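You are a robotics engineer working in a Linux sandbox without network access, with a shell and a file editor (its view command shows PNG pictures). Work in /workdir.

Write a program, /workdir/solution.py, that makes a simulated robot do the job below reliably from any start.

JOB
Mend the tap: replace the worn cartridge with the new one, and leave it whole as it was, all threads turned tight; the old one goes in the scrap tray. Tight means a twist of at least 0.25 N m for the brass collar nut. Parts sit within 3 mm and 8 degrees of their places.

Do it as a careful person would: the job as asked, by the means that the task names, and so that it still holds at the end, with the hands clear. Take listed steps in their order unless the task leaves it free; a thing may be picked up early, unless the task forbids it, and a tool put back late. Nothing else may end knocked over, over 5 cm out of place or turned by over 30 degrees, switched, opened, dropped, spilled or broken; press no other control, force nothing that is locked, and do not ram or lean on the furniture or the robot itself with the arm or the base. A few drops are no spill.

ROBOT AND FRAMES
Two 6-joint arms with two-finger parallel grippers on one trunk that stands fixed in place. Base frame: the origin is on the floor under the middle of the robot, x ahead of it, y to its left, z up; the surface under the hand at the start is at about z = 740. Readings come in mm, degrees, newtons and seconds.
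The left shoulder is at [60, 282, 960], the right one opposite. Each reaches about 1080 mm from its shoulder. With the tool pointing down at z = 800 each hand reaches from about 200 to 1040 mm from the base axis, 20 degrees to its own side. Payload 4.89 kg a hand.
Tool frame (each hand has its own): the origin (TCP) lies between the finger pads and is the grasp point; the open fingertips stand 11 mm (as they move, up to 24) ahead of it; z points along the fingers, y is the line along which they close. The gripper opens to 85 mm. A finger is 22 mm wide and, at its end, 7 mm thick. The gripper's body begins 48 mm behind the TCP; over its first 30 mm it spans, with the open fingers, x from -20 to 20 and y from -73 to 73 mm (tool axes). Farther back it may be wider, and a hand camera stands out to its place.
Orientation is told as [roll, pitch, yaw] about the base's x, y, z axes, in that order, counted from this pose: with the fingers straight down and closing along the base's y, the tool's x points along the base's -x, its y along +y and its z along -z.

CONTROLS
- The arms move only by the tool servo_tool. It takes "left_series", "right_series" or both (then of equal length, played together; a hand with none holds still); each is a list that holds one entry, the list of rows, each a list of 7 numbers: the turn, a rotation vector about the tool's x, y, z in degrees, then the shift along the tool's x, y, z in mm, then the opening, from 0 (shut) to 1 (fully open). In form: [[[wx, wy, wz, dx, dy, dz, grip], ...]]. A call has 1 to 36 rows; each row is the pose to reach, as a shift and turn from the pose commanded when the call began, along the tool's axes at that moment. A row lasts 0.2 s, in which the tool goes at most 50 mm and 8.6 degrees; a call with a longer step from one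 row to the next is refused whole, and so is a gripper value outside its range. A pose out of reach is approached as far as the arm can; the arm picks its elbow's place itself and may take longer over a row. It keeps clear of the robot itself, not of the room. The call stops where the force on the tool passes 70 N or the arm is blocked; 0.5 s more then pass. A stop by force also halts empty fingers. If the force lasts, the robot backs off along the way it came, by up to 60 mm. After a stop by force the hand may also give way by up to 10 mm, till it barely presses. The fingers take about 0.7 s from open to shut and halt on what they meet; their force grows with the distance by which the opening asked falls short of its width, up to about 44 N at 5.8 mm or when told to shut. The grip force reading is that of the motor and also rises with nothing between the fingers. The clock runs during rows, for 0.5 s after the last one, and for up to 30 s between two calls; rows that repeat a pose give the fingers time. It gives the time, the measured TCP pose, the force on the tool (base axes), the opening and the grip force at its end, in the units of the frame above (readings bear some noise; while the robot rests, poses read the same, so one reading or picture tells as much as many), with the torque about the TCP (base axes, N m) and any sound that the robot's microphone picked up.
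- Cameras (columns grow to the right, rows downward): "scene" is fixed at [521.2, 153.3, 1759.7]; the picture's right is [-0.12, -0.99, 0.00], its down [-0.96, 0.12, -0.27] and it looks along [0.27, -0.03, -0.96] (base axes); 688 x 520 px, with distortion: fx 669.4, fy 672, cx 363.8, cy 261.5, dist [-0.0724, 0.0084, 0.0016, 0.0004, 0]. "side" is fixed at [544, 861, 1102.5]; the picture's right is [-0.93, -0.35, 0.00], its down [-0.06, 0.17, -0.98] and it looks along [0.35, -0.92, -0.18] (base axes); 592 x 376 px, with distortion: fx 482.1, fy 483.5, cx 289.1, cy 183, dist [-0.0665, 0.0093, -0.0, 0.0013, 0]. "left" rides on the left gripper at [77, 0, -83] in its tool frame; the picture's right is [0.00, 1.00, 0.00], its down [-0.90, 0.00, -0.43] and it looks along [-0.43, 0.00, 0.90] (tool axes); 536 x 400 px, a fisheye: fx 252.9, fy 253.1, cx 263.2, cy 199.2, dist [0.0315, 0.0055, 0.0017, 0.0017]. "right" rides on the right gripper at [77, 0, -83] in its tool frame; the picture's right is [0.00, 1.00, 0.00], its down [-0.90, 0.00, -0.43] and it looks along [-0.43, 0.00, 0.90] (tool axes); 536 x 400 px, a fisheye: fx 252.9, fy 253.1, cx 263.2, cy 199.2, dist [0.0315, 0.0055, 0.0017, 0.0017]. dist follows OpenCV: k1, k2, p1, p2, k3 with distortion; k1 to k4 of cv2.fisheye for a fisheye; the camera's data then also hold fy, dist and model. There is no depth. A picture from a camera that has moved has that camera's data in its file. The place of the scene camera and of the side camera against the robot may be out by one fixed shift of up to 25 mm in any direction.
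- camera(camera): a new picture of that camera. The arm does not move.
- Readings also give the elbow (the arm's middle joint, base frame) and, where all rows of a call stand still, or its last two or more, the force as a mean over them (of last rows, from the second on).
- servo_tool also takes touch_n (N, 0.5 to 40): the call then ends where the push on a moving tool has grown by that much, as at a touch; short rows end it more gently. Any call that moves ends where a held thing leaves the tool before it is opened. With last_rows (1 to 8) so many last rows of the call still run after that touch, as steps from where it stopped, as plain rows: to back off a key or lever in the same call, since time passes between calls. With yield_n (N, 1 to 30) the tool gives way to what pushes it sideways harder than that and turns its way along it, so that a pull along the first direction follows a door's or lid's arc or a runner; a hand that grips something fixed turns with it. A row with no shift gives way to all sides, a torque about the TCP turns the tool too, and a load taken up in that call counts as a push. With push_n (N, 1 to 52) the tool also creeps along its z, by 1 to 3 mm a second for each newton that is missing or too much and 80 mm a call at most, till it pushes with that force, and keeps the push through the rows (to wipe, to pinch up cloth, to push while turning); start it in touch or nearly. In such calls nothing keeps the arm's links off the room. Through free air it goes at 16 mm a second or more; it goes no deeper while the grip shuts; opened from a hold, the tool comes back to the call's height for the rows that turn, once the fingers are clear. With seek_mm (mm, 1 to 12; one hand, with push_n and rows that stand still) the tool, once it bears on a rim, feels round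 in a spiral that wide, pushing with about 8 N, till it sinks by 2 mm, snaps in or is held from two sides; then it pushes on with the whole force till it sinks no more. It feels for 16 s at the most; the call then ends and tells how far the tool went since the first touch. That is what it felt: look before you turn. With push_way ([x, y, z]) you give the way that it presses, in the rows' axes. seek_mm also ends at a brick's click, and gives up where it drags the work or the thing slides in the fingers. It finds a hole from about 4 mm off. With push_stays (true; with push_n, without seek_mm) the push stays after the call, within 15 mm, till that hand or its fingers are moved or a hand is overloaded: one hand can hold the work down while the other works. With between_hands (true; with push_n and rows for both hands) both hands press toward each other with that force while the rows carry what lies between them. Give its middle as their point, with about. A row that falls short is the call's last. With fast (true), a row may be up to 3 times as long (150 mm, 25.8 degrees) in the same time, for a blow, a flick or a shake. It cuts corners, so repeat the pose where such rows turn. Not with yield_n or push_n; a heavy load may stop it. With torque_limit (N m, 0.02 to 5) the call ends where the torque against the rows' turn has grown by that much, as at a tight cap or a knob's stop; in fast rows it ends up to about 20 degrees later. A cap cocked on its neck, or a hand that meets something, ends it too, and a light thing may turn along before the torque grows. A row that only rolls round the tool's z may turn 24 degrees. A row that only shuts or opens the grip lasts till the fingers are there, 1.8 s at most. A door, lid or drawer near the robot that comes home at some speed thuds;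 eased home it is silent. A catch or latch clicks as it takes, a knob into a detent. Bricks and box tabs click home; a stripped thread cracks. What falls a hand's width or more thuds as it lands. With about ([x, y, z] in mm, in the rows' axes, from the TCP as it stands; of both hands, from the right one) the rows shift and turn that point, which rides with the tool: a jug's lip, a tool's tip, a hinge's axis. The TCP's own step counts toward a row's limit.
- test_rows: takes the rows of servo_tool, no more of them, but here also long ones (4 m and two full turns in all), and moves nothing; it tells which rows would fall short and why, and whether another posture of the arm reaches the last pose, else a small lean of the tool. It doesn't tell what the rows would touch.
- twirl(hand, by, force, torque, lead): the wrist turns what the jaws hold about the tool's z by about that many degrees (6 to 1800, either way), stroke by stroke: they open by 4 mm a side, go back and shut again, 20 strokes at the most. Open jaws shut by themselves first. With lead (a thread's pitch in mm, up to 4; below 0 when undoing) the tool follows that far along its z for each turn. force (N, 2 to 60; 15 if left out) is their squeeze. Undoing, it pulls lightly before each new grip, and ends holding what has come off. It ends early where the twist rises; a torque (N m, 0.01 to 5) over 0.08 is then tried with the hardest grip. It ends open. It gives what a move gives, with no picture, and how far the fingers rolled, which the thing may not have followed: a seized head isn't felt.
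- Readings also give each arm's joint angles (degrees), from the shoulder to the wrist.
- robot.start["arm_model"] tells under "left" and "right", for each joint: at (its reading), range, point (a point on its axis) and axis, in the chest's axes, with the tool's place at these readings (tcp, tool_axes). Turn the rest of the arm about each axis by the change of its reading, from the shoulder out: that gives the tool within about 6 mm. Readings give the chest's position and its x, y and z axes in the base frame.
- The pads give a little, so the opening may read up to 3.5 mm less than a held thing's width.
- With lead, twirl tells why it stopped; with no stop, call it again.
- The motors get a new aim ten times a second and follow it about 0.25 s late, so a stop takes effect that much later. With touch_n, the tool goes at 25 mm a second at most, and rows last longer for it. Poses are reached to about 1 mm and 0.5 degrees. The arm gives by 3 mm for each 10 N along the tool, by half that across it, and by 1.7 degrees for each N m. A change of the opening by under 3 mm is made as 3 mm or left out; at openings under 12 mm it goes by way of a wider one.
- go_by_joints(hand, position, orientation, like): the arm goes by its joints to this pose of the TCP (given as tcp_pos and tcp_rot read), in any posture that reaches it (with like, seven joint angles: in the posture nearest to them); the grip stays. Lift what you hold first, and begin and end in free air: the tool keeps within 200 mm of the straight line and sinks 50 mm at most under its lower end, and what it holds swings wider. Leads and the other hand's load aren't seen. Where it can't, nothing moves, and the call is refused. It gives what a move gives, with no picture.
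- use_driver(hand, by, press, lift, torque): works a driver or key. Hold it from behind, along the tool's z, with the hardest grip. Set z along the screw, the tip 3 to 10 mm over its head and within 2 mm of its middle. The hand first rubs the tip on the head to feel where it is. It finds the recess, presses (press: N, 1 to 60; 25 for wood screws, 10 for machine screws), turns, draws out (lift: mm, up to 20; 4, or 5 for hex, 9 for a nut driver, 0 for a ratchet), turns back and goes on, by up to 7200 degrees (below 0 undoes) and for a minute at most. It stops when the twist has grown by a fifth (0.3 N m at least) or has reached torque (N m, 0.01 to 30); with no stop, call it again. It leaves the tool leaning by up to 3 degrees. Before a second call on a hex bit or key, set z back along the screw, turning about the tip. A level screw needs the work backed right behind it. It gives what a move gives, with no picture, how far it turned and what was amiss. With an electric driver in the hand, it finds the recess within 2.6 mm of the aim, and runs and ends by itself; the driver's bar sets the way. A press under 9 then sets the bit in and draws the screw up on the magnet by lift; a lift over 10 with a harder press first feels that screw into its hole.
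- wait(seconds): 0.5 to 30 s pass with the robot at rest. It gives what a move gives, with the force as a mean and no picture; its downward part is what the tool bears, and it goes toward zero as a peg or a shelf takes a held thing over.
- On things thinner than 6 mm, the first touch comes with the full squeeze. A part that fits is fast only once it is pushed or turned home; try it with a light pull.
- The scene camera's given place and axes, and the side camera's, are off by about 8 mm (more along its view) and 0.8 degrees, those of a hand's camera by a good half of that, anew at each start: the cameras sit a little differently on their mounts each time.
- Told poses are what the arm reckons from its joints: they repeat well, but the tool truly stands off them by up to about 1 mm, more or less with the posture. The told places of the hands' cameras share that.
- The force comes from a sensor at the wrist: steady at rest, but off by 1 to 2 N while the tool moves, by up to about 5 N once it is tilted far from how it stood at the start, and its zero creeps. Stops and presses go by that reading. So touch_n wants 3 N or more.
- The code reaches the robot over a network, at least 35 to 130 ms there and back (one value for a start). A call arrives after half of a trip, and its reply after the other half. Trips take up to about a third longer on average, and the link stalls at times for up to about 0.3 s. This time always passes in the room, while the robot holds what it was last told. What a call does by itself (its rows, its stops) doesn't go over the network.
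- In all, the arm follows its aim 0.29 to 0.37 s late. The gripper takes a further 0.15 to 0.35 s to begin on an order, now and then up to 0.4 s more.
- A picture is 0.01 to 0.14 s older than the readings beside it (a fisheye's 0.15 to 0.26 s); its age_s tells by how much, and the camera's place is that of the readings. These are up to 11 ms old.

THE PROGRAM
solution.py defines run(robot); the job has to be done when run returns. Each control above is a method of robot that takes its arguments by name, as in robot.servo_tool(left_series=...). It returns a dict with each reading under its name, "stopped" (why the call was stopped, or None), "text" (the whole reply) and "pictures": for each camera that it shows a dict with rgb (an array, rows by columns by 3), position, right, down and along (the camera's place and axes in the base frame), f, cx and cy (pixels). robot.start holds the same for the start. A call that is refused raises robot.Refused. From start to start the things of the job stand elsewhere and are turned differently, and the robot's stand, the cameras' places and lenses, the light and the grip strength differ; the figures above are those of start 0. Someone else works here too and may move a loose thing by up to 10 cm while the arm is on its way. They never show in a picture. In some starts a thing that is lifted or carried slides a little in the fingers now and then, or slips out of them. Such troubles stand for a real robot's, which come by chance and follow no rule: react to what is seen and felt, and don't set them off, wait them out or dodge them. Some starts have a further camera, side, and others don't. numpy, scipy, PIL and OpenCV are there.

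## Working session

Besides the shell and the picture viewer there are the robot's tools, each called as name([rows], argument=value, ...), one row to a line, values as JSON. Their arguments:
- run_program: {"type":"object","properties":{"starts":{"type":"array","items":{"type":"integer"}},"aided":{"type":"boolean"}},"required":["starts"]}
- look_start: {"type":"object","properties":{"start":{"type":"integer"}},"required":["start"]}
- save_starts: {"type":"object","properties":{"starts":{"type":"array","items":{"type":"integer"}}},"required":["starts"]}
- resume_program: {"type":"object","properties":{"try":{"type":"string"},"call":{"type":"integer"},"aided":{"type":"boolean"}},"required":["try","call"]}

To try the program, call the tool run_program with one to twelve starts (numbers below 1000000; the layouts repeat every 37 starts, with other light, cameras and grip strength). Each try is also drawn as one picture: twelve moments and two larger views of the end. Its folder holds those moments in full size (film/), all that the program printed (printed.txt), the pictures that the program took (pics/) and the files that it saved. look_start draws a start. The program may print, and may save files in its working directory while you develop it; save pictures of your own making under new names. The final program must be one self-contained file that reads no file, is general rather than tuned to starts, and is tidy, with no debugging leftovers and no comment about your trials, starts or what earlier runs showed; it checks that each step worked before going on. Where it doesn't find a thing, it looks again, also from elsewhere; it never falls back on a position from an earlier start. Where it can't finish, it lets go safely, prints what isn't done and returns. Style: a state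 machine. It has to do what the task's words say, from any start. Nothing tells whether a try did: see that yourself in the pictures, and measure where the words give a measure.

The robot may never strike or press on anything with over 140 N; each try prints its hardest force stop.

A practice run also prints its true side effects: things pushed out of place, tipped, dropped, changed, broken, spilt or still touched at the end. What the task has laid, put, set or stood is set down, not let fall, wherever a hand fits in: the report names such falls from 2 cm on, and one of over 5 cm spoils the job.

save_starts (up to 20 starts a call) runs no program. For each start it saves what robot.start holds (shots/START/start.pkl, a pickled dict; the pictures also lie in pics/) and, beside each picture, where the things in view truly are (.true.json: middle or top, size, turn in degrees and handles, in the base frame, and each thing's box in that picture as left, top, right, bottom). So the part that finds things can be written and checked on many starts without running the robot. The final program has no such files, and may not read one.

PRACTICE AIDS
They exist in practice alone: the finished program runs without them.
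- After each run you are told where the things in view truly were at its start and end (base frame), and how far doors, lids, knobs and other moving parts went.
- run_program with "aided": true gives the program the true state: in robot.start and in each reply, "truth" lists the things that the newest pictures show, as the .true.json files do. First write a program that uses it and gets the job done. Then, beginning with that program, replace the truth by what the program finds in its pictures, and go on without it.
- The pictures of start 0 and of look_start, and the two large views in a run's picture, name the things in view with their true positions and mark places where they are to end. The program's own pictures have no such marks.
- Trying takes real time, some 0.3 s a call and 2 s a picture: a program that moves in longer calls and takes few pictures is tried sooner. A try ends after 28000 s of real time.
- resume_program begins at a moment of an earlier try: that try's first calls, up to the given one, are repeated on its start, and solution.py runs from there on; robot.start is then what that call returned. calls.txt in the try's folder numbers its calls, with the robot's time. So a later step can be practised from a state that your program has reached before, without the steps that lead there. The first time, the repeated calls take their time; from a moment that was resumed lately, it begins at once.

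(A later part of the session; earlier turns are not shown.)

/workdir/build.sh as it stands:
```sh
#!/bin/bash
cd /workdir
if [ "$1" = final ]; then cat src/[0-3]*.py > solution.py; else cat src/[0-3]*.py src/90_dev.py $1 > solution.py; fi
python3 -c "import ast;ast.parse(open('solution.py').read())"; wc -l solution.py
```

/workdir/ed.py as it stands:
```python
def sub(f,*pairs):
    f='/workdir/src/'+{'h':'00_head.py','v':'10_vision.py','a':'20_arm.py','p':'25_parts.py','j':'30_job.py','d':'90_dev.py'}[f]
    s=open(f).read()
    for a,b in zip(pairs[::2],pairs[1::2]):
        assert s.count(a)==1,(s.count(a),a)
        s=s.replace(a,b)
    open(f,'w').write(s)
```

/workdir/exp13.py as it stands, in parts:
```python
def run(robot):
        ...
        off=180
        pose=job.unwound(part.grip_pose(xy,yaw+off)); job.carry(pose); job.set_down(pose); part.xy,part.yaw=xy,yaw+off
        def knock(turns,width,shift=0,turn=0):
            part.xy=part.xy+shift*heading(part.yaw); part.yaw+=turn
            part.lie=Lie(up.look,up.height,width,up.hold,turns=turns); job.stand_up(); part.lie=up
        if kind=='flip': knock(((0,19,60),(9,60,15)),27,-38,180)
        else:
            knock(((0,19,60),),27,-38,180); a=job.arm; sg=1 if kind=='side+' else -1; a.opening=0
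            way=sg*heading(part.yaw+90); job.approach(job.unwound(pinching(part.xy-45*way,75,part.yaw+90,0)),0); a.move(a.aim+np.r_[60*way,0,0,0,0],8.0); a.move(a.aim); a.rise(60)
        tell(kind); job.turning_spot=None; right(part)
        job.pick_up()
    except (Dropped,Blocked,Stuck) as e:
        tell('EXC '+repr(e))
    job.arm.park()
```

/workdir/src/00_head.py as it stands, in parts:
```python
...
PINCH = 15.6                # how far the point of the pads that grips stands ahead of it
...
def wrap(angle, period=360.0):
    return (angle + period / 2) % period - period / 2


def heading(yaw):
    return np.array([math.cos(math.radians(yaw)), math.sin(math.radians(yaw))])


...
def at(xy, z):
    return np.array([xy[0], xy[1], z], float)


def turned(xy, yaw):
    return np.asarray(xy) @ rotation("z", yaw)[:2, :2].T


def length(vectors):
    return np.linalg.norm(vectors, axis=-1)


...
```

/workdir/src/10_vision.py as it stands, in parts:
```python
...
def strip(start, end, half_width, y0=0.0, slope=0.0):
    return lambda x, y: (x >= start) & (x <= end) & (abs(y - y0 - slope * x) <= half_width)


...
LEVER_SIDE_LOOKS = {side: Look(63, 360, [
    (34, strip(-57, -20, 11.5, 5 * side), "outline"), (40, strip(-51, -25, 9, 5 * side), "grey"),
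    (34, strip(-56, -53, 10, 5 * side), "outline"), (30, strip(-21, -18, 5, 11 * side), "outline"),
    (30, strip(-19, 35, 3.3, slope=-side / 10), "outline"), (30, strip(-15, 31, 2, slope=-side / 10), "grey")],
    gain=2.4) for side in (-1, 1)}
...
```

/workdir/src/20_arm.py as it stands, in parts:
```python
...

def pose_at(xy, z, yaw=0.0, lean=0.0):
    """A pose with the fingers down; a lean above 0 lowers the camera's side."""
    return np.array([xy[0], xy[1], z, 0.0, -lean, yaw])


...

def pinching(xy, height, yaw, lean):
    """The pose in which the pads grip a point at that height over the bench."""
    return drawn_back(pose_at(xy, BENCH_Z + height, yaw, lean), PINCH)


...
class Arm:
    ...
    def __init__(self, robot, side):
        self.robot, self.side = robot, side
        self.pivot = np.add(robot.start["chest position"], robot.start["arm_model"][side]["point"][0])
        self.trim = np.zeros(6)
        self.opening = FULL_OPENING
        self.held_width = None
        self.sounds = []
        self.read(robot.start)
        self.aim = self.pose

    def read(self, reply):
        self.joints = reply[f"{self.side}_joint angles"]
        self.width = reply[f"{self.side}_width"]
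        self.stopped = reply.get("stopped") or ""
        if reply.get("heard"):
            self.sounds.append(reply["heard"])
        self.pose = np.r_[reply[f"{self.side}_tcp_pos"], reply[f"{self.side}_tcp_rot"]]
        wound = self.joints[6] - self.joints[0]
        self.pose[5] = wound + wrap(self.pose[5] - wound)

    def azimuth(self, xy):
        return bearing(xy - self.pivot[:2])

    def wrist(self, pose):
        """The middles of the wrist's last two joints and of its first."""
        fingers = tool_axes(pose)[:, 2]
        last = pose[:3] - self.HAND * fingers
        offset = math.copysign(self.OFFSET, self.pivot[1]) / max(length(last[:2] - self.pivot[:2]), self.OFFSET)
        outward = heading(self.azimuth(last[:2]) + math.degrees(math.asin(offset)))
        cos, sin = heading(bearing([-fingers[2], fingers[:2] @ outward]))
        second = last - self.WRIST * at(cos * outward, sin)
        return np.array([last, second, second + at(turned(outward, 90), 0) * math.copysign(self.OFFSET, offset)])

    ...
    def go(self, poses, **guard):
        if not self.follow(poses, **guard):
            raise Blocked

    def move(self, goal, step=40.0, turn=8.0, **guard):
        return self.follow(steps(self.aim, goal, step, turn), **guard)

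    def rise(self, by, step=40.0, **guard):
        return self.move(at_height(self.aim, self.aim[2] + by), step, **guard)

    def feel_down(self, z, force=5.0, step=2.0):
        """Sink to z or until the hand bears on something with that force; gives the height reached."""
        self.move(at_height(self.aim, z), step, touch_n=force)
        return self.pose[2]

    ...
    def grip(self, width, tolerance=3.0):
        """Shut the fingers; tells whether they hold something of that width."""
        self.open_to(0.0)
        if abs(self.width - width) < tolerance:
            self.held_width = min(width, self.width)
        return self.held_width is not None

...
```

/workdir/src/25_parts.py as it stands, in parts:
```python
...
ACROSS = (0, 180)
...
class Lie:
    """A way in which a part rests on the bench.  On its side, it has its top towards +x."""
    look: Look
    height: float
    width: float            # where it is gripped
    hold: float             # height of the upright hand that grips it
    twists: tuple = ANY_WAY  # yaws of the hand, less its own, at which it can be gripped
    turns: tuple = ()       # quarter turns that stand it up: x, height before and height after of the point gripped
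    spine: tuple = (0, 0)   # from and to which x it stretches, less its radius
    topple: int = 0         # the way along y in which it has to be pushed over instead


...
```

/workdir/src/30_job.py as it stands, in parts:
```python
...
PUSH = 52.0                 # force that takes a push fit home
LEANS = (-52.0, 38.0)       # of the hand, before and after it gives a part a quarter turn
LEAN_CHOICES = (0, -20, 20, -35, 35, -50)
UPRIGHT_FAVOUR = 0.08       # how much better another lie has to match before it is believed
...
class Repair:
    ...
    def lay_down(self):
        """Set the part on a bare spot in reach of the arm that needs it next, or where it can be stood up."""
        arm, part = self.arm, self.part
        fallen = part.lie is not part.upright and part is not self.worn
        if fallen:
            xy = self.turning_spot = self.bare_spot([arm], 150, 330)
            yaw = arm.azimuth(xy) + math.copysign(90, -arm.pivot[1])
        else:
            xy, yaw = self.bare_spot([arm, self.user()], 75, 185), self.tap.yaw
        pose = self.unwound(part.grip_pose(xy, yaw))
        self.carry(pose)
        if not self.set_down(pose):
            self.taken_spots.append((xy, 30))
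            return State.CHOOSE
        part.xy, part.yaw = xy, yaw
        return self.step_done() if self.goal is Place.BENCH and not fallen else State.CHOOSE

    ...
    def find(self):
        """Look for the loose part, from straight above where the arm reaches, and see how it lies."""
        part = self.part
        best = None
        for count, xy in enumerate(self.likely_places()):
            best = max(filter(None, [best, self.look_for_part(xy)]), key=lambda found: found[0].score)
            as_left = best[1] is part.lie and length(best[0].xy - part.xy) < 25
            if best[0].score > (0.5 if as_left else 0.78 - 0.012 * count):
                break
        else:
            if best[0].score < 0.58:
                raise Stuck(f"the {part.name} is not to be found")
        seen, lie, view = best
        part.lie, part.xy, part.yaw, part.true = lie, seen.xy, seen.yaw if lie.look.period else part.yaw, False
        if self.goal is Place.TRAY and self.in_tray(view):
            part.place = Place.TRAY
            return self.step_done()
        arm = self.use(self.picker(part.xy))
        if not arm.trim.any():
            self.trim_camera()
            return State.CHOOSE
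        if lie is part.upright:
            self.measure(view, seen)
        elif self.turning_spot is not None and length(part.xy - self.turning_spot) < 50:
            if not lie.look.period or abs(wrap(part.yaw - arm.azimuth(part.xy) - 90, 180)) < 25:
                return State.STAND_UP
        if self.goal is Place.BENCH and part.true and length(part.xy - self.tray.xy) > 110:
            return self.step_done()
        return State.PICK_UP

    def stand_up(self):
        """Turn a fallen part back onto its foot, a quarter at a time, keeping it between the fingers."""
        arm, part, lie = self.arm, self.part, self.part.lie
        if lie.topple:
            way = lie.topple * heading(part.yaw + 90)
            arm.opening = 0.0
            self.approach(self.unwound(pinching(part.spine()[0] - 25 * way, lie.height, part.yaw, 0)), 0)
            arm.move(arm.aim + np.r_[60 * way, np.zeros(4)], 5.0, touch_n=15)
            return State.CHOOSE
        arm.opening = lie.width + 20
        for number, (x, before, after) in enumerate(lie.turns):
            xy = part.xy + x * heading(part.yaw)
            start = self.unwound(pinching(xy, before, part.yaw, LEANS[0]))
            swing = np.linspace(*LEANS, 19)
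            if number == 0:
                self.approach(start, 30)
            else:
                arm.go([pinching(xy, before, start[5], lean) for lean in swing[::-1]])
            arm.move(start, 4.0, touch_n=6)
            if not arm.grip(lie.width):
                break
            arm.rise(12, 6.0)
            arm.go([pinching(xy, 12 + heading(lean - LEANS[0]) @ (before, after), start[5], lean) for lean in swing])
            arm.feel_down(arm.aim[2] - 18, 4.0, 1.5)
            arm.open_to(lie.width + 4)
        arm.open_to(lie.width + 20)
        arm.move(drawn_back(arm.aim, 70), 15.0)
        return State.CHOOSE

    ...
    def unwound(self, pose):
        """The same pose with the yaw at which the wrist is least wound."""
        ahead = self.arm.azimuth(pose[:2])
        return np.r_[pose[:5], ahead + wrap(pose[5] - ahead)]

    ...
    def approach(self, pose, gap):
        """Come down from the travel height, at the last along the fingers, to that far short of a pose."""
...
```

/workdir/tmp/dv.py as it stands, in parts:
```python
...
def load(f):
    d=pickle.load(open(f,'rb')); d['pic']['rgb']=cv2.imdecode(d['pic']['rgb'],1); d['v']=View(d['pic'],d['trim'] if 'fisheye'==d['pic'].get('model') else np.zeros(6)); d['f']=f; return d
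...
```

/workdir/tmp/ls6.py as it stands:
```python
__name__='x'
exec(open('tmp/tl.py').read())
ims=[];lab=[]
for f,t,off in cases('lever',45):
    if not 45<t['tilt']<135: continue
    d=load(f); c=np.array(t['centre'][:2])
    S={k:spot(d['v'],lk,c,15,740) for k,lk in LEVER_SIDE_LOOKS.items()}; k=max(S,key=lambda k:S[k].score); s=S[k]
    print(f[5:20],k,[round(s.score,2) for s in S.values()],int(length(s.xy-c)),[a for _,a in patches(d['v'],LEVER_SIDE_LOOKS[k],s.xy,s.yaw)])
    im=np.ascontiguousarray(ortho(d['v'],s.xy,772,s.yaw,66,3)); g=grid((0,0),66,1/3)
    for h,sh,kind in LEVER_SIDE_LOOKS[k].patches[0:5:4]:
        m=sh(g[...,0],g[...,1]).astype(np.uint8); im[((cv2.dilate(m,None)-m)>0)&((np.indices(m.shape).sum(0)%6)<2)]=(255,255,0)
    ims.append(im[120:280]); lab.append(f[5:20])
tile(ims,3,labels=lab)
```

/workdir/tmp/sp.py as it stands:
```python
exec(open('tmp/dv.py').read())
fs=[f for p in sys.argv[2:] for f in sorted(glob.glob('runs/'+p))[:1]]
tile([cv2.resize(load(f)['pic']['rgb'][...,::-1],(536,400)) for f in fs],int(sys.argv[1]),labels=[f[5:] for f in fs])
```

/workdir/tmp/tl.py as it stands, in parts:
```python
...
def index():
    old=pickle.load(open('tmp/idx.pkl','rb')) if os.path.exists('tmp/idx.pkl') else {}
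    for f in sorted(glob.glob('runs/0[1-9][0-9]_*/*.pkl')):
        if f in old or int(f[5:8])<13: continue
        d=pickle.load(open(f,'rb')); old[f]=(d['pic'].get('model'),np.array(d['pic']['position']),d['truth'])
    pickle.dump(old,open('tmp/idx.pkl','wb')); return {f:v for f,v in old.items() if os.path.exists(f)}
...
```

View /workdir/tmp/a.png

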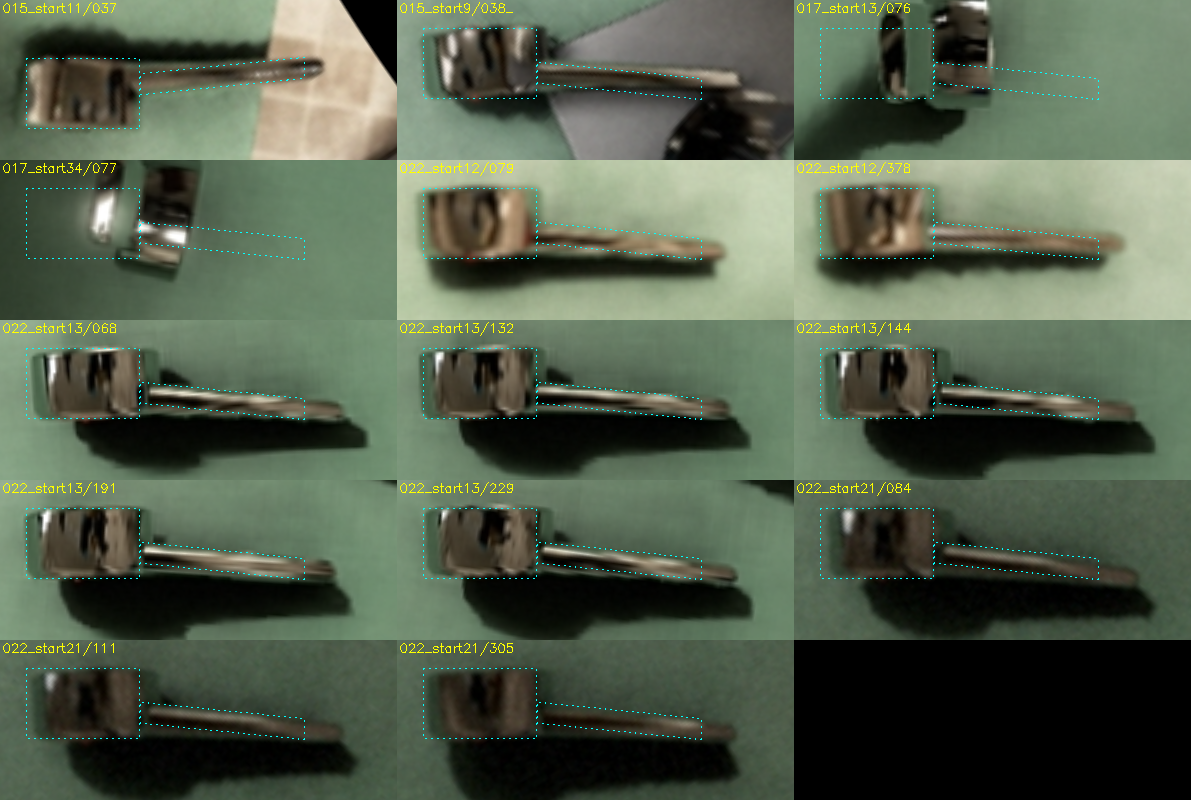

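```bash
cd /workdir && python3 tmp/sp.py 3 '022_start34/06*' '022_start34/07[0-5]*'; ./ln 022_start34 62 76 "xxx" | cut -c1-150 | head -30
```

```text
 62 rise [498.8 193.5 890.5] [ 0. 0.1 -128.3] F [0 0 0] w 0.0 | x64.1 y-40.1 h160.5 yaw-94 tilt90 foot730 
EXP lever side+ ('tilt', 90, 'foot', 730.0) lie 0 62
== FIND lever
 63 travel<look_from_above [498.9 193.4 926.2] [ 0. 0.1 -128.3] F [0 0 0] w 0.0 | x64.1 y-40.3 h196.2 yaw-94 tilt90 foot730 
 64 travel<look_from_above [501.8 194. 925.9] [ -0.3 -0.3 -131.5] F [0 0 0] w 0.0 | x68.6 y-38.4 h195.9 yaw-90 tilt90 foot730 
 65 travel<look_from_above [501.9 193.1 926. ] [ -0.3 -0.3 -131.5] F [0 1 0] w 0.0 | x68.0 y-39.1 h196.0 yaw-90 tilt90 foot730 
 66 look<look_from_above [501.9 193.2 926. ] [ -0.3 -0.3 -131.5] F [0 0 0] w 0.0 | x68.1 y-39.0 h196.0 yaw-90 tilt90 foot730 
 PIC 067_look_from_above_lever (([427.59, 168.08]), 730.0, 138.0, 90)
 spot ['LEVER_LOOK'] (xy=([477.37, 182.23]), yaw=(124.5), score=0.51)
 spot ['LEVER_FLIPPED_LOOK'] (xy=([401.89, 296.63]), yaw=(78.0), score=0.24)
 spot [] (xy=([451.57, 142.23]), yaw=(-129.0), score=0.68)
 spot [] (xy=([391.17, 157.63]), yaw=(78.0), score=0.37)
 68 travel<look_from_above [565.2 248.9 925.4] [ -0.7 -0.1 -130.9] F [1 0 0] w 0.0 | x151.2 y-51.1 h195.4 yaw-91 tilt90 foot730 
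 69 look<look_from_above [565.1 248.9 925.4] [ -0.7 0.1 -130.9] F [1 0 0] w 0.0 | x151.1 y-51.0 h195.4 yaw-91 tilt90 foot730 
 PIC 070_look_from_above_lever (([427.59, 168.08]), 730.0, 138.0, 90)
 spot ['LEVER_LOOK'] (xy=([466.57, 176.23]), yaw=(22.5), score=0.33)
 spot ['LEVER_FLIPPED_LOOK'] (xy=([317.69, 218.66]), yaw=(16.5), score=0.20)
 spot [] (xy=([362.37, 224.03]), yaw=(-180.0), score=0.23)
 spot [] (xy=([365.17, 250.23]), yaw=(165.0), score=0.28)
 71 travel<park [ 380.5 479.8 1080. ] [0. 0. 0.1] F [-1 0 0] w 85.3 | x46.5 y-311.8 h350.0 yaw138 tilt90 foot730 
 72 travel<park [ 566.2 248. 1080.1] [ -0.7 0.1 -130.9] F [ 0 0 -1] w 0.0 | x151.2 y-52.4 h350.1 yaw-91 tilt90 foot730 
 73 travel<park [ 567.6 255.9 1079.2] [ -0.4 0.5 -131.4] F [0 0 1] w 0.0 | x158.5 y-46.9 h349.2 yaw-91 tilt90 foot730 
 PIC 074_find_lever (([427.59, 168.08]), 730.0, 138.0, 90)
 75 travel<look_from_above [ 894. -111.9 971.4] [ 0.8 -0.1 -8.5] F [1 0 0] w 0.0 | x-502.7 y208.0 h241.4 yaw146 tilt90 foot730 
 76 travel<look_from_above [ 889.2 -173.2 958.6] [ 0.6 -0.4 7. ] F [0 0 0] w 0.0 | x-416.6 y395.0 h228.6 yaw131 tilt90 foot730 
```

View /workdir/tmp/a.png

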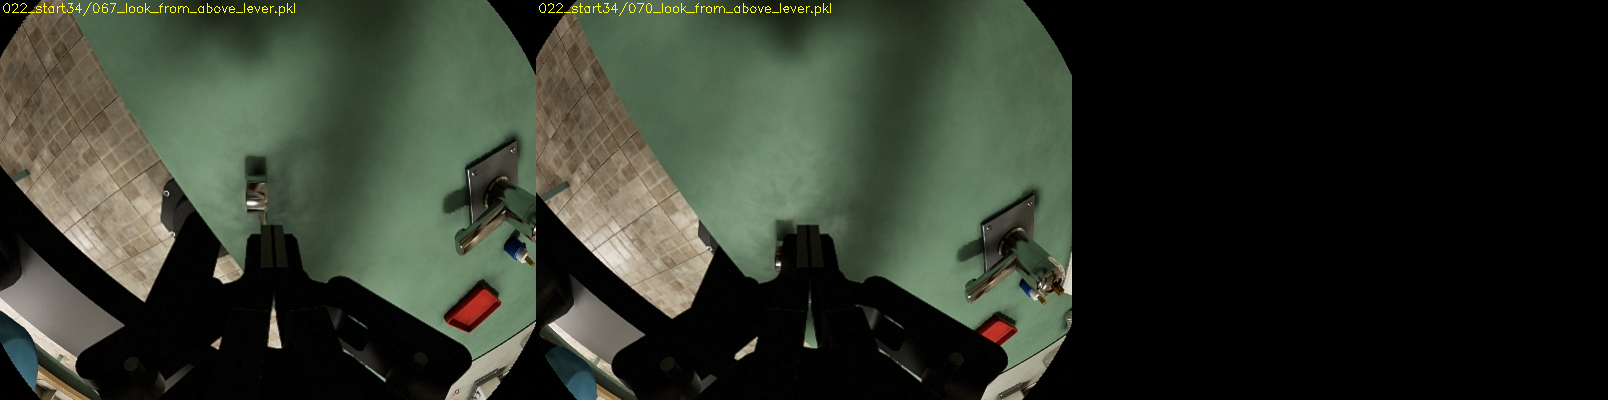

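```bash
cd /workdir && ./ln 022_start34 54 61 "xxx" | cut -c1-110 ; python3 - <<'E'
from ed import sub
sub('a','''        way = poses[-1] - self.aim
''','''        way, short = poses[-1] - self.aim, poses[-1] - self.pose
        if not self.stopped and (length(short[:3]) > 20 or length(short[3:]) > 10):
            self.stopped = "fell short"
''','''like=list(self.joints)))
''','''like=list(self.joints)))
        self.aim = np.r_[self.aim[:5], self.pose[5] + wrap(self.aim[5] - self.pose[5])]
''')
sub('p','Lie(look, 44, 6, 30,','Lie(look, 44, 10, 30,')
sub('v','strip(-57, -20, 11.5, 5 * side)','strip(-55, -22, 11.5, 5 * side)','strip(-56, -53, 10, 5 * side)','strip(-56, -52, 10, 5 * side)','strip(-21, -18, 5, 11 * side)','strip(-24, -20, 5, 11 * side)',
'strip(-19, 35, 3.3, slope=-side / 10)','strip(-17, 40, 3.3, slope=-side / 13)','strip(-15, 31, 2, slope=-side / 10)','strip(-15, 38, 2, slope=-side / 13)')
E
python3 tmp/ls6.py; ./build.sh exp13.py
```

```text
 54 stand_up<knock [549.7 172.7 866.7] [ 0. -38. 141.4] F [-1 0 0] w 47.3 | x26.1 y-0.3 h126.7 yaw180 tilt90 f
 55 travel<approach [549.5 172.7 926.1] [ -0.1 -37.9 141.8] F [0 0 0] w 0.0 | x25.9 y-0.6 h186.1 yaw179 tilt90
 56 travel<approach [536.9 232.2 926.4] [ 0. -5. -140.5] F [1 0 0] w 0.0 | x33.1 y28.5 h186.4 yaw102 tilt90 fo
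 57 settle<approach [536.1 240.1 925.8] [ 0. 0.1 -128.3] F [ 0 0 -1] w 0.0 | x44.1 y26.4 h185.8 yaw89 tilt90 f
 58 approach [536.2 240.4 900.5] [ 0. 0.1 -128.3] F [0 0 0] w 0.0 | x44.4 y26.5 h160.5 yaw89 tilt90 foot740 
 59 approach [536.3 240.1 830.9] [ 0. 0.1 -128.3] F [-1 0 0] w 0.0 | x44.2 y26.2 h90.9 yaw89 tilt90 foot740 
 60 [499.3 193.7 831.1] [ 0. 0.1 -128.3] F [1 0 0] w 0.0 | x64.6 y-40.4 h101.1 yaw-94 tilt90 foot730 
 61 [499.3 193.7 831. ] [ 0. 0.1 -128.3] F [1 0 0] w 0.0 | x64.6 y-40.4 h101.0 yaw-94 tilt90 foot730 
015_start11/037 1 [0.22, 0.82] 9 [0.61, 0.96, 0.96, 0.5, 0.83, 0.97]
015_start9/038_ -1 [0.73, 0.29] 3 [0.72, 0.82, 0.62, 0.72, 0.71, 0.86]
017_start13/076 1 [0.02, 0.02] 19 [0.11, 0.12, 0.03, 0.31, 0.14, 0.28]
017_start34/077 -1 [0.07, 0.05] 20 [0.27, 0.4, 0.09, 0.53, 0.13, 0.21]
022_start12/079 -1 [0.78, 0.3] 6 [0.88, 0.89, 0.89, 0.45, 0.73, 0.88]
022_start12/378 -1 [0.68, 0.26] 6 [0.87, 0.88, 0.86, 0.27, 0.78, 0.91]
022_start13/068 -1 [0.97, 0.3] 5 [0.74, 0.92, 0.84, 0.77, 0.89, 0.96]
022_start13/132 -1 [0.92, 0.27] 6 [0.56, 0.94, 0.79, 0.83, 0.94, 0.98]
022_start13/144 -1 [0.84, 0.29] 5 [0.71, 0.93, 0.76, 0.53, 0.94, 0.98]
022_start13/191 -1 [0.89, 0.32] 6 [0.65, 0.95, 0.88, 0.61, 0.92, 0.96]
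022_start13/229 -1 [0.72, 0.26] 5 [0.61, 0.93, 0.77, 0.41, 0.91, 0.96]
022_start21/084 -1 [0.75, 0.19] 6 [0.74, 0.86, 0.67, 0.53, 0.89, 0.87]
022_start21/111 -1 [0.82, 0.37] 6 [0.8, 0.84, 0.81, 0.55, 0.94, 0.84]
022_start21/305 -1 [0.76, 0.15] 6 [0.84, 0.84, 0.73, 0.58, 0.8, 0.76]
1429 solution.py
```

run_program(starts=[12,13,34,21], aided=true)

```text
start 12: the program crashed; ended at 291 s after 141 calls; force stops 0; side effects: none; picture: runs/023_start12/film.png
truly, at the start (base frame, mm): new cartridge middle [714.0, 40.0, 775.0], turned 1.0 degrees; chrome dome cover middle [886.0, 82.0, 844.0], turned -92.0 degrees; chrome tap lever middle [855.0, 83.0, 875.0], turned -92.0 degrees; scrap tray inside top [794.0, -200.0, 744.0], turned 178.0 degrees; scrap tray middle [794.0, -200.0, 751.0], turned 178.0 degrees
truly, at the end (base frame, mm): new cartridge middle [714.0, 40.0, 775.0], turned 1.0 degrees; red stop ring middle [886.0, 82.0, 849.0], turned -92.0 degrees; chrome dome cover middle [886.0, 82.0, 844.0], turned -92.0 degrees; chrome tap lever middle [550.0, -24.0, 758.0], turned 71.0 degrees; worn cartridge middle [885.0, 82.0, 841.0], turned -92.0 degrees; scrap tray inside top [794.0, -200.0, 744.0], turned 178.0 degrees; scrap tray middle [794.0, -200.0, 751.0], turned 178.0 degrees
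Traceback (most recent call last):
  File "solution.py", line 1429, in run
    job.arm.park()
    ~~~~~~~~~~~~^^
  File "solution.py", line 535, in park
    self.travel(pose_at(self.pivot[:2] + [320, math.copysign(60, self.pivot[1])], self.pivot[2] + 120))
    ~~~~~~~~~~~^^^^^^^^^^^^^^^^^^^^^^^^^^^^^^^^^^^^^^^^^^^^^^^^^^^^^^^^^^^^^^^^^^^^^^^^^^^^^^^^^^^^^^^^
  File "solution.py", line 525, in travel
    self.go([self.nearest(pose) for pose in steps(self.aim, self.nearest(goal), 40.0)])
    ~~~~~~~^^^^^^^^^^^^^^^^^^^^^^^^^^^^^^^^^^^^^^^^^^^^^^^^^^^^^^^^^^^^^^^^^^^^^^^^^^^^
  File "solution.py", line 502, in go
    raise Blocked
<run_path>.Blocked

start 13: the program ran to its end; ended at 920 s after 428 calls; force stops 0; side effects: none; picture: runs/023_start13/film.png
truly, at the start (base frame, mm): new cartridge middle [737.0, 114.0, 775.0], turned 66.0 degrees; chrome dome cover middle [723.0, 278.0, 844.0], turned -85.0 degrees; chrome tap lever middle [692.0, 276.0, 875.0], turned -85.0 degrees; scrap tray inside top [652.0, -77.0, 744.0], turned -57.0 degrees; scrap tray middle [652.0, -77.0, 751.0], turned -57.0 degrees
truly, at the end (base frame, mm): new cartridge middle [737.0, 114.0, 775.0], turned 66.0 degrees; red stop ring middle [723.0, 278.0, 849.0], turned -85.0 degrees; chrome dome cover middle [723.0, 278.0, 844.0], turned -85.0 degrees; chrome tap lever middle [682.0, 602.0, 758.0], turned 132.0 degrees; worn cartridge middle [722.0, 278.0, 841.0], turned -85.0 degrees; scrap tray inside top [652.0, -77.0, 744.0], turned -57.0 degrees

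start 34: the program crashed; ended at 20 s after 14 calls; force stops 0; side effects: none; picture: runs/023_start34/film.png
truly, at the start (base frame, mm): new cartridge middle [766.0, -232.0, 775.0], turned 123.0 degrees; chrome dome cover middle [748.0, -73.0, 844.0], turned -102.0 degrees; chrome tap lever middle [717.0, -67.0, 875.0], turned -102.0 degrees; scrap tray inside top [642.0, -359.0, 744.0], turned -73.0 degrees; scrap tray middle [642.0, -359.0, 751.0], turned -73.0 degrees
truly, at the end (base frame, mm): new cartridge middle [766.0, -232.0, 775.0], turned 123.0 degrees; chrome dome cover middle [748.0, -73.0, 844.0], turned -102.0 degrees; chrome tap lever middle [717.0, -67.0, 875.0], turned -102.0 degrees; scrap tray inside top [642.0, -359.0, 744.0], turned -73.0 degrees; tap leaflet middle [1007.0, -229.0, 873.0], turned -102.0 degrees; scrap tray middle [642.0, -359.0, 751.0], turned -73.0 degrees
Traceback (most recent call last):
  File "solution.py", line 1401, in run
    job=_DEV['job']=Repair(_Proxy(robot)); job.survey(); job.gauge(); arm=job.arm
                                                         ~~~~~~~~~^^
  File "solution.py", line 1384, in wrapped
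    r = f(s, *a, **k)
  File "solution.py", line 775, in gauge
    arm.travel(pose_at(tap.xy, TRAVEL_Z, tap.yaw + turn))
    ~~~~~~~~~~^^^^^^^^^^^^^^^^^^^^^^^^^^^^^^^^^^^^^^^^^^^
  File "solution.py", line 525, in travel
    self.go([self.nearest(pose) for pose in steps(self.aim, self.nearest(goal), 40.0)])
    ~~~~~~~^^^^^^^^^^^^^^^^^^^^^^^^^^^^^^^^^^^^^^^^^^^^^^^^^^^^^^^^^^^^^^^^^^^^^^^^^^^^
  File "solution.py", line 502, in go
    raise Blocked
<run_path>.Blocked

start 21: the program crashed; ended at 470 s after 206 calls; force stops 0; side effects: none; picture: runs/023_start21/film.png
truly, at the start (base frame, mm): new cartridge middle [816.0, -49.0, 775.0], turned -12.0 degrees; chrome dome cover middle [820.0, 68.0, 844.0], turned -98.0 degrees; chrome tap lever middle [788.0, 72.0, 875.0], turned -98.0 degrees; scrap tray inside top [700.0, -164.0, 744.0], turned 96.0 degrees; scrap tray middle [700.0, -164.0, 751.0], turned 96.0 degrees
truly, at the end (base frame, mm): new cartridge middle [816.0, -49.0, 775.0], turned -12.0 degrees; red stop ring middle [820.0, 68.0, 849.0], turned -98.0 degrees; chrome dome cover middle [820.0, 68.0, 844.0], turned -98.0 degrees; chrome tap lever middle [775.0, 407.0, 758.0], turned 103.0 degrees; worn cartridge middle [818.0, 68.0, 841.0], turned -98.0 degrees; scrap tray inside top [700.0, -164.0, 744.0], turned 96.0 degrees; scrap tray middle [700.0, -164.0, 751.0], turned 96.0 degrees; tap leaflet middle [1018.0, -11.0, 873.0], turned -98.0 degrees
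Traceback (most recent call last):
  File "solution.py", line 1429, in run
    job.arm.park()
    ~~~~~~~~~~~~^^
  File "solution.py", line 535, in park
    self.travel(pose_at(self.pivot[:2] + [320, math.copysign(60, self.pivot[1])], self.pivot[2] + 120))
    ~~~~~~~~~~~^^^^^^^^^^^^^^^^^^^^^^^^^^^^^^^^^^^^^^^^^^^^^^^^^^^^^^^^^^^^^^^^^^^^^^^^^^^^^^^^^^^^^^^^
  File "solution.py", line 525, in travel
    self.go([self.nearest(pose) for pose in steps(self.aim, self.nearest(goal), 40.0)])
    ~~~~~~~^^^^^^^^^^^^^^^^^^^^^^^^^^^^^^^^^^^^^^^^^^^^^^^^^^^^^^^^^^^^^^^^^^^^^^^^^^^^
  File "solution.py", line 502, in go
    raise Blocked
<run_path>.Blocked
```

```bash
cd /workdir && for s in 12 13 34 21; do echo $s; grep EXP runs/023_start$s/log.txt | cut -c10-90; done
```

```text
12
 side+ ('tilt', 90, 'foot', 730.0) lie 0 62
 found PICK_UP ('tilt', 90, 'foot', 730.0) lie 2 69
 found PICK_UP ('tilt', 90, 'foot', 730.0) lie 2 79
 found PICK_UP ('tilt', 90, 'foot', 730.0) lie 2 93
 found STAND_UP ('tilt', 90, 'foot', 730.0) lie 2 111
 EXC Blocked() ('tilt', 90, 'foot', 730.0) lie 2 139
13
 side+ ('tilt', 90, 'foot', 730.0) lie 0 61
 found PICK_UP ('tilt', 90, 'foot', 730.0) lie 2 68
 found STAND_UP ('tilt', 90, 'foot', 730.0) lie 2 86
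 found PICK_UP ('tilt', 90, 'foot', 730.0) lie 2 98
 found STAND_UP ('tilt', 90, 'foot', 730.0) lie 2 116
 found STAND_UP ('tilt', 90, 'foot', 730.0) lie 2 128
 found PICK_UP ('tilt', 90, 'foot', 730.0) lie 2 140
 flip ('tilt', 90, 'foot', 730.0) lie 0 180
 found PICK_UP ('tilt', 90, 'foot', 730.0) lie 2 197
 found STAND_UP ('tilt', 90, 'foot', 730.0) lie 2 216
 found STAND_UP ('tilt', 90, 'foot', 730.0) lie 2 228
 found PICK_UP ('tilt', 90, 'foot', 730.0) lie 2 240
 found STAND_UP ('tilt', 90, 'foot', 730.0) lie 2 258
 found PICK_UP ('tilt', 90, 'foot', 730.0) lie 2 270
 side- ('tilt', 90, 'foot', 730.0) lie 0 318
 found PICK_UP ('tilt', 90, 'foot', 730.0) lie 2 335
 found STAND_UP ('tilt', 90, 'foot', 730.0) lie 2 354
 found PICK_UP ('tilt', 90, 'foot', 730.0) lie 2 366
 found STAND_UP ('tilt', 90, 'foot', 730.0) lie 2 384
 found PICK_UP ('tilt', 90, 'foot', 730.0) lie 2 396
 found STAND_UP ('tilt', 90, 'foot', 730.0) lie 2 414
34
21
 side+ ('tilt', 90, 'foot', 730.0) lie 0 61
 found PICK_UP ('tilt', 90, 'foot', 730.0) lie 2 78
 found STAND_UP ('tilt', 90, 'foot', 730.0) lie 2 96
 found PICK_UP ('tilt', 90, 'foot', 730.0) lie 2 108
 found STAND_UP ('tilt', 90, 'foot', 730.0) lie 2 126
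 found PICK_UP ('tilt', 90, 'foot', 730.0) lie 2 138
 found STAND_UP ('tilt', 90, 'foot', 730.0) lie 2 156
 flip ('tilt', 90, 'foot', 730.0) lie 0 184
 EXC Blocked() ('tilt', 90, 'foot', 730.0) lie 0 204
```

```bash
cd /workdir && ./ln 023_start34 8 14 "xxx" | cut -c1-110; echo; ./ln 023_start12 112 141 "spot\|PIC" | cut -c1-140; echo; ./ln 023_start21 201 206 "spot\|PIC"| cut -c1-110; ./ln 023_start13 90 96 "spot\|PIC"| cut -c1-140
```

```text
 8 travel<look_down_at [829.6 -87.9 926.3] [ -0.1 -0.1 -13.2] F [0 0 1] w 85.3 | x-82.9 y-4.7 h65.3 yaw1 tilt0
 9 look<look_down_at [829.7 -87.8 926.5] [ -0.1 -0.2 -13.2] F [ 0 -1 1] w 85.3 | x-83.0 y-4.8 h65.5 yaw1 tilt0
 PIC 010_gauge_lever (([747.81, -73.55]), 861.0, -12.0, 0)
 11 travel<gauge [754.7 -70.5 926.2] [ 0.3 0. -63. ] F [1 0 0] w 85.3 | x-0.4 y-7.5 h65.2 yaw51 tilt0 foot861 
 12 look<gauge [754.6 -70.2 926.4] [ 0.3 0. -62.9] F [0 0 0] w 85.3 | x-0.1 y-7.6 h65.4 yaw51 tilt0 foot861 
 PIC 013_gauge_lever (([747.81, -73.55]), 861.0, -12.0, 0)
 14 travel<gauge [754.7 -70.1 926. ] [ -0.1 0.1 -112.8] F [0 0 0] w 85.3 | x5.8 y-5.0 h65.0 yaw101 tilt0 foot8

112 travel<approach [620.5 -49.4 925.7] [ -0.1 -0.1 -136.4] F [-1 0 0] w 0.0 | x30.5 y-61.0 h195.7 yaw-93 tilt90 foot730 
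113 settle<approach [620.7 -49.9 925.6] [ -0.1 -0.1 -136.4] F [-1 0 0] w 0.0 | x30.3 y-61.5 h195.6 yaw-93 tilt90 foot730 
114 approach<stand_up [620.9 -49.6 869.5] [ -0.1 -0.1 -136.4] F [0 0 0] w 0.0 | x30.6 y-61.5 h139.5 yaw-93 tilt90 foot730 
115 approach<stand_up [620.7 -49.6 799.5] [ -0.2 -0.2 -136.4] F [0 0 0] w 0.0 | x30.5 y-61.3 h69.5 yaw-93 tilt90 foot730 
116 stand_up<right [579.9 -6.2 799.7] [ -0.1 -0.2 -136.4] F [1 0 1] w 0.0 | x48.4 y-35.7 h69.7 yaw-63 tilt90 foot730 
== FIND lever
117 travel<look_from_above [579.3 -5.7 925.9] [ -0.1 -0.1 -136.4] F [ 0 0 -1] w 0.0 | x48.3 y-34.9 h195.9 yaw-63 tilt90 foot730 
118 travel<look_from_above [ 632. -109.4 926. ] [ 0. 0.3 -42.8] F [0 1 0] w 0.0 | x-147.0 y-5.8 h196.0 yaw-156 tilt90 foot730 
119 look<look_from_above [ 632.1 -109.3 926. ] [ 0. 0.2 -42.9] F [0 1 0] w 0.0 | x-147.0 y-6.2 h196.0 yaw-156 tilt90 foot730 
121 travel<look_from_above [611.1 -83.7 925.6] [ -0.1 0.1 -42.4] F [0 0 0] w 0.0 | x-114.3 y-9.6 h195.6 yaw-157 tilt90 foot730 
122 look<look_from_above [611.1 -83.7 925.8] [ 0. 0.1 -42.4] F [0 0 0] w 0.0 | x-114.3 y-9.6 h195.8 yaw-157 tilt90 foot730 
124 travel<park [ 611.1 -84.2 1079.5] [ 0. 0. -42.4] F [0 0 0] w 0.0 | x-114.6 y-9.3 h349.5 yaw-157 tilt90 foot730 
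125 travel<park [ 379.2 480.1 1079.7] [-0.3 0. 0.2] F [0 0 0] w 0.0 | x139.3 y-494.3 h349.7 yaw161 tilt90 foot730 
126 travel<park [ 379.6 -479.6 1080. ] [0. 0. 0.] F [0 1 0] w 85.1 | x140.6 y465.9 h350.0 yaw161 tilt90 foot730 
128 travel<look_from_above [602.3 -46.5 926.2] [ -0.3 0. -40.8] F [-1 1 0] w 0.0 | x-83.5 y-28.8 h196.2 yaw-158 tilt90 foot730 
129 look<look_from_above [602. -47.4 926.1] [ -0.2 0. -40.8] F [0 0 0] w 0.0 | x-83.9 y-28.0 h196.1 yaw-158 tilt90 foot730 
131 travel<look_from_above [611.5 -79.7 925.8] [ -0.2 0. -42.4] F [0 1 0] w 0.0 | x-111.9 y-12.8 h195.8 yaw-157 tilt90 foot730 
132 look<look_from_above [611.5 -79.7 925.7] [ -0.2 0. -42.3] F [ 0 1 -1] w 0.0 | x-111.9 y-12.7 h195.7 yaw-157 tilt90 foot730 
134 travel<look_from_above [783.4 91.1 925.8] [ 0.1 0.1 101. ] F [0 0 0] w 0.0 | x-52.7 y278.4 h195.8 yaw60 tilt90 foot730 
135 look<look_from_above [783.4 91.1 925.8] [ 0.1 0.1 101. ] F [0 1 0] w 0.0 | x-52.7 y278.4 h195.8 yaw60 tilt90 foot730 
137 travel<park [ 783.2 91. 1080.4] [ 0. 0.1 101. ] F [0 0 0] w 0.0 | x-52.6 y278.1 h350.4 yaw60 tilt90 foot730 
138 travel<park [ 379.8 479.6 1079.9] [-0.1 -0.1 0.1] F [0 0 0] w 0.0 | x139.6 y-493.6 h349.9 yaw161 tilt90 foot730 
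139 travel<look_from_above [894.3 -92.9 925.4] [ -0.2 0.1 -105. ] F [0 0 0] w 85.1 | x20.4 y-381.8 h195.4 yaw-94 tilt90 foot730 
EXP lever EXC Blocked() ('tilt', 90, 'foot', 730.0) lie 2 139
140 travel<park [ 840.6 -114.1 1080.5] [ 0. 0.1 -105. ] F [1 1 0] w 85.1 | x-14.0 y-335.4 h350.5 yaw-94 tilt90 foot730 
141 travel<park [ 724.6 -207.1 1080.5] [ 0. 0.4 -168.7] F [1 0 1] w 85.1 | x162.5 y-229.7 h350.5 yaw-30 tilt90 foot730 

202 travel<park [ 775.8 -20.4 1079.7] [ 0. 0.1 -31.7] F [0 1 0] w 47.6 | x-247.7 y341.1 h349.7 yaw-135 tilt90 
203 travel<park [ 380.3 479.9 1079.5] [-0.3 0. 0. ] F [1 0 0] w 47.6 | x364.0 y-80.0 h349.5 yaw-167 tilt90 foo
204 travel<look_from_above [772. -31. 927.5] [ 0. 0.2 154.6] F [ 0 1 -1] w 85.3 | x209.8 y-377.4 h197.5 yaw38 
EXP lever EXC Blocked() ('tilt', 90, 'foot', 730.0) lie 0 204
205 travel<park [ 772.7 -31.8 1079.8] [ -0.1 0.2 154.5] F [ 0 1 -2] w 85.3 | x211.5 y-377.4 h349.8 yaw38 tilt9
206 travel<park [ 704.1 -109.8 1080.3] [ -0.2 0.2 -169.8] F [ 0 1 -1] w 85.3 | x-129.8 y-494.5 h350.3 yaw3 til
 90 approach<stand_up [739.1 650.3 799.9] [ 0. -0.2 -76.4] F [0 0 1] w 0.0 | x30.3 y-61.0 h69.9 yaw-94 tilt90 foot730 
 91 stand_up<right [680.3 635.7 800.2] [ 0. -0.2 -76.4] F [1 0 1] w 0.0 | x49.3 y-33.2 h70.2 yaw-62 tilt90 foot730 
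== FIND lever
 92 travel<look_from_above [680. 635.9 926.3] [ 0.1 -0.2 -76.4] F [ 0 0 -1] w 0.0 | x50.1 y-32.7 h196.3 yaw-61 tilt90 foot730 
 93 travel<look_from_above [797.1 628.6 925.8] [ 0. -0.2 15.8] F [0 0 0] w 0.0 | x-145.3 y-9.9 h195.8 yaw-153 tilt90 foot730 
 94 look<look_from_above [796.9 628.5 925.8] [ 0. -0.3 15.7] F [ 0 -1 0] w 0.0 | x-145.1 y-10.1 h195.8 yaw-153 tilt90 foot730 
 96 travel<look_from_above [766.5 618.1 925.6] [ 0. -0.4 15.6] F [0 0 0] w 0.0 | x-113.0 y-8.5 h195.6 yaw-153 tilt90 foot730 
```

```bash
cd /workdir && python3 - <<'E'
import pickle,glob
d=pickle.load(open(sorted(glob.glob('shots/*/start.pkl'))[0],'rb'))
for s in ('left','right'):
    m=d['arm_model'][s]; print(s,d[s+'_tcp_pos'],d[s+'_tcp_rot']); [print('  ',k,v) for k,v in m.items()]
E
sed -n 12,16p runs/023_start34/calls.txt | cut -c1-300; grep -h " 14 t" runs/023_start34/log.txt; grep -h "^139 t" runs/023_start12/log.txt;  grep -h "^204 t" runs/023_start21/log.txt; grep -h "^ 5[5-9] t" runs/022_start34/log.txt | cut -c1-100
```

```text
left [482.5, 286.5, 1169.5] [0.1, -0.1, 0.0]
   at [-0.02, -9.28, 0.01, 94.59, 85.39, 90.06, 0.0]
   range [[-170.0, 170.0], [-95.0, 112.0], [0.0, 0.0], [2.0, 164.0], [-66.0, 273.0], [-170.0, 170.0], [-175.0, 175.0]]
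   point [[60.0, 420.0, 0.0], [60.0, 282.0, 0.0], [60.0, 282.0, 0.0], [-8.5, 413.0, 419.4], [382.2, 413.1, 451.5], [382.2, 286.1, 451.5], [482.4, 286.2, 351.6]]
   axis [[0.0, 0.0, -1.0], [-0.0003, 1.0, 0.0], [0.0, 0.0, 0.0], [-0.0003, 1.0, 0.0], [0.0003, -1.0, 0.0], [1.0, 0.0003, 0.0014], [-0.0014, -0.001, 1.0]]
   slides [False, False, False, False, False, False, False]
   tcp [482.6, 286.4, 209.6]
   tool_axes [[-1.0, -0.0002, -0.0014], [-0.0002, 1.0, 0.001], [0.0014, 0.001, -1.0]]
right [544.2, -134.8, 1079.3] [0.0, 0.0, 0.0]
   at [16.69, 7.86, 0.0, 90.9, 98.8, 90.0, 16.7]
   range [[-170.0, 170.0], [-95.0, 112.0], [0.0, 0.0], [2.0, 164.0], [-66.0, 273.0], [-170.0, 170.0], [-175.0, 175.0]]
   point [[60.0, -420.0, 0.0], [20.4, -287.8, 0.0], [20.4, -287.8, 0.0], [113.7, -396.6, 421.0], [484.8, -285.3, 361.3], [448.3, -163.7, 361.3], [544.2, -134.9, 261.3]]
   axis [[0.0, 0.0, 1.0], [-0.2872, 0.9579, 0.0], [0.0, 0.0, 0.0], [-0.2872, 0.9579, 0.0], [0.2872, -0.9579, 0.0], [-0.9579, -0.2872, -0.0005], [0.0005, 0.0001, -1.0]]
   slides [False, False, False, False, False, False, False]
   tcp [544.2, -134.9, 119.3]
   tool_axes [[-1.0, 0.0002, -0.0005], [0.0002, 1.0, 0.0001], [0.0005, 0.0001, -1.0]]
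12 17.6 s servo_tool
13 17.6 s camera
14 19.8 s servo_tool
 14 t20 r travel<gauge  [754.7 -70.1 926. ] [  -0.1    0.1 -112.8] F [0 0 0] Tz 0.0 w 85.3 | part x5.8 y-5.0 h65.0 yaw101 tilt0 foot861  
139 t287 r travel<look_from_above  [894.3 -92.9 925.4] [  -0.2    0.1 -105. ] F [0 0 0] Tz -0.02 w 85.1 | part x20.4 y-381.8 h195.4 yaw-94 tilt90 foot730  
204 t466 r travel<look_from_above  [772.  -31.  927.5] [  0.    0.2 154.6] F [ 0  1 -1] Tz -0.01 w 85.3 | part x209.8 y-377.4 h197.5 yaw38 tilt90 foot730  
 55 t102 r travel<approach  [549.5 172.7 926.1] [ -0.1 -37.9 141.8] F [0 0 0] Tz -0.11 w 0.0 | part 
 56 t105 r travel<approach  [536.9 232.2 926.4] [   0.    -5.  -140.5] F [1 0 0] Tz 0.0 w 0.0 | part
 57 t112 r settle<approach  [536.1 240.1 925.8] [   0.     0.1 -128.3] F [ 0  0 -1] Tz 0.0 w 0.0 | p
 58 t114 r approach {'touch_n': 10} [536.2 240.4 900.5] [   0.     0.1 -128.3] F [0 0 0] Tz 0.01 w 0
 59 t118 r approach {'touch_n': 10} [536.3 240.1 830.9] [   0.     0.1 -128.3] F [-1  0  0] Tz 0.02 
```

```bash
cd /workdir && python3 - <<'E'
from ed import sub
sub('a','wound = self.joints[6] - self.joints[0]','wound = (self.joints[6] - self.joints[0]) * self.mirror',
'''        self.pivot = np.add(''','''        self.mirror = 1 if side == "left" else -1
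        self.pivot = np.add(''',
'offset = math.copysign(self.OFFSET, self.pivot[1]) / max(','offset = self.mirror * self.OFFSET / max(',
'at(turned(outward, 90), 0) * math.copysign(self.OFFSET, offset)','at(turned(outward, 90), 0) * self.mirror * self.OFFSET',
'[320, math.copysign(60, self.pivot[1])]','[320, 60 * self.mirror]',
'''def pose_at(xy, z, yaw=0.0, lean=0.0):''','''def pose_at(xy, z, yaw=0.0, lean=0.0, roll=0.0):''','z, 0.0, -lean, yaw])','z, roll, -lean, yaw])',
'def pinching(xy, height, yaw, lean):','def pinching(xy, height, yaw, lean, roll=0.0):','BENCH_Z + height, yaw, lean), PINCH)','BENCH_Z + height, yaw, lean, roll), PINCH)')
sub('p','''    turns: tuple = ()       # quarter turns that stand it up: x, height before and height after of the point gripped
''','''    turns: tuple = ()       # turns that stand it up: x, height before and height after of the point gripped
''','''    topple: int = 0         # the way along y in which it has to be pushed over instead
''','''    swing: tuple = ((-52, 0), (38, 0))  # lean and roll of the hand before and after each turn
    stance: float = 90.0    # its yaw for those turns, less the arm's azimuth, at which the hand swings sideways
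''','''    lever += [Lie(look, 44, 10, 30, ACROSS, spine=(-38, 27), topple=side) for side, look in LEVER_SIDE_LOOKS.items()]
''','''    lever += [Lie(look, 44, 10, 30, ACROSS, ((0, 18, 19),), (-38, 27), swing=((0, 0), (0, -50 * side)), stance=0)
              for side, look in LEVER_SIDE_LOOKS.items()]
''')
sub('j','''LEANS = (-52.0, 38.0)       # of the hand, before and after it gives a part a quarter turn
''','','yaw = arm.azimuth(xy) + math.copysign(90, -arm.pivot[1])','yaw = arm.azimuth(xy) - part.lie.stance * arm.mirror',
'arm.azimuth(part.xy) - 90, 180)) < 25','arm.azimuth(part.xy) - lie.stance, 180)) < 25')
s=open('src/30_job.py').read()
a=s.index('        if lie.topple:'); b=s.index('            arm.feel_down(arm.aim[2] - 18')
s=s[:a]+'''        arm.opening = lie.width + 20
        swing = np.linspace(*lie.swing, 19)
        for number, (x, before, after) in enumerate(lie.turns):
            xy = part.xy + x * heading(part.yaw)
            start = self.unwound(pinching(xy, before, part.yaw, *swing[0]))
            if number == 0:
                self.approach(start, 30)
            else:
                arm.go([pinching(xy, before, start[5], *tilt) for tilt in swing[::-1]])
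            arm.move(start, 4.0, touch_n=6)
            if not arm.grip(lie.width):
                break
            arm.rise(12, 6.0)
            arm.go([pinching(xy, 12 + heading(length(tilt - swing[0])) @ (before, after), start[5], *tilt)
                    for tilt in swing])
'''+s[b:]
open('src/30_job.py','w').write(s)
E
sed -i 's/job.approach(job.unwound(pinching(part.xy-45\*way,75,part.yaw+90,0)),0)/job.approach(job.unwound(pinching(part.xy-45*way,75,a.azimuth(part.xy),0)),0)/' exp13.py; ./build.sh exp13.py
```

```text
1426 solution.py
```

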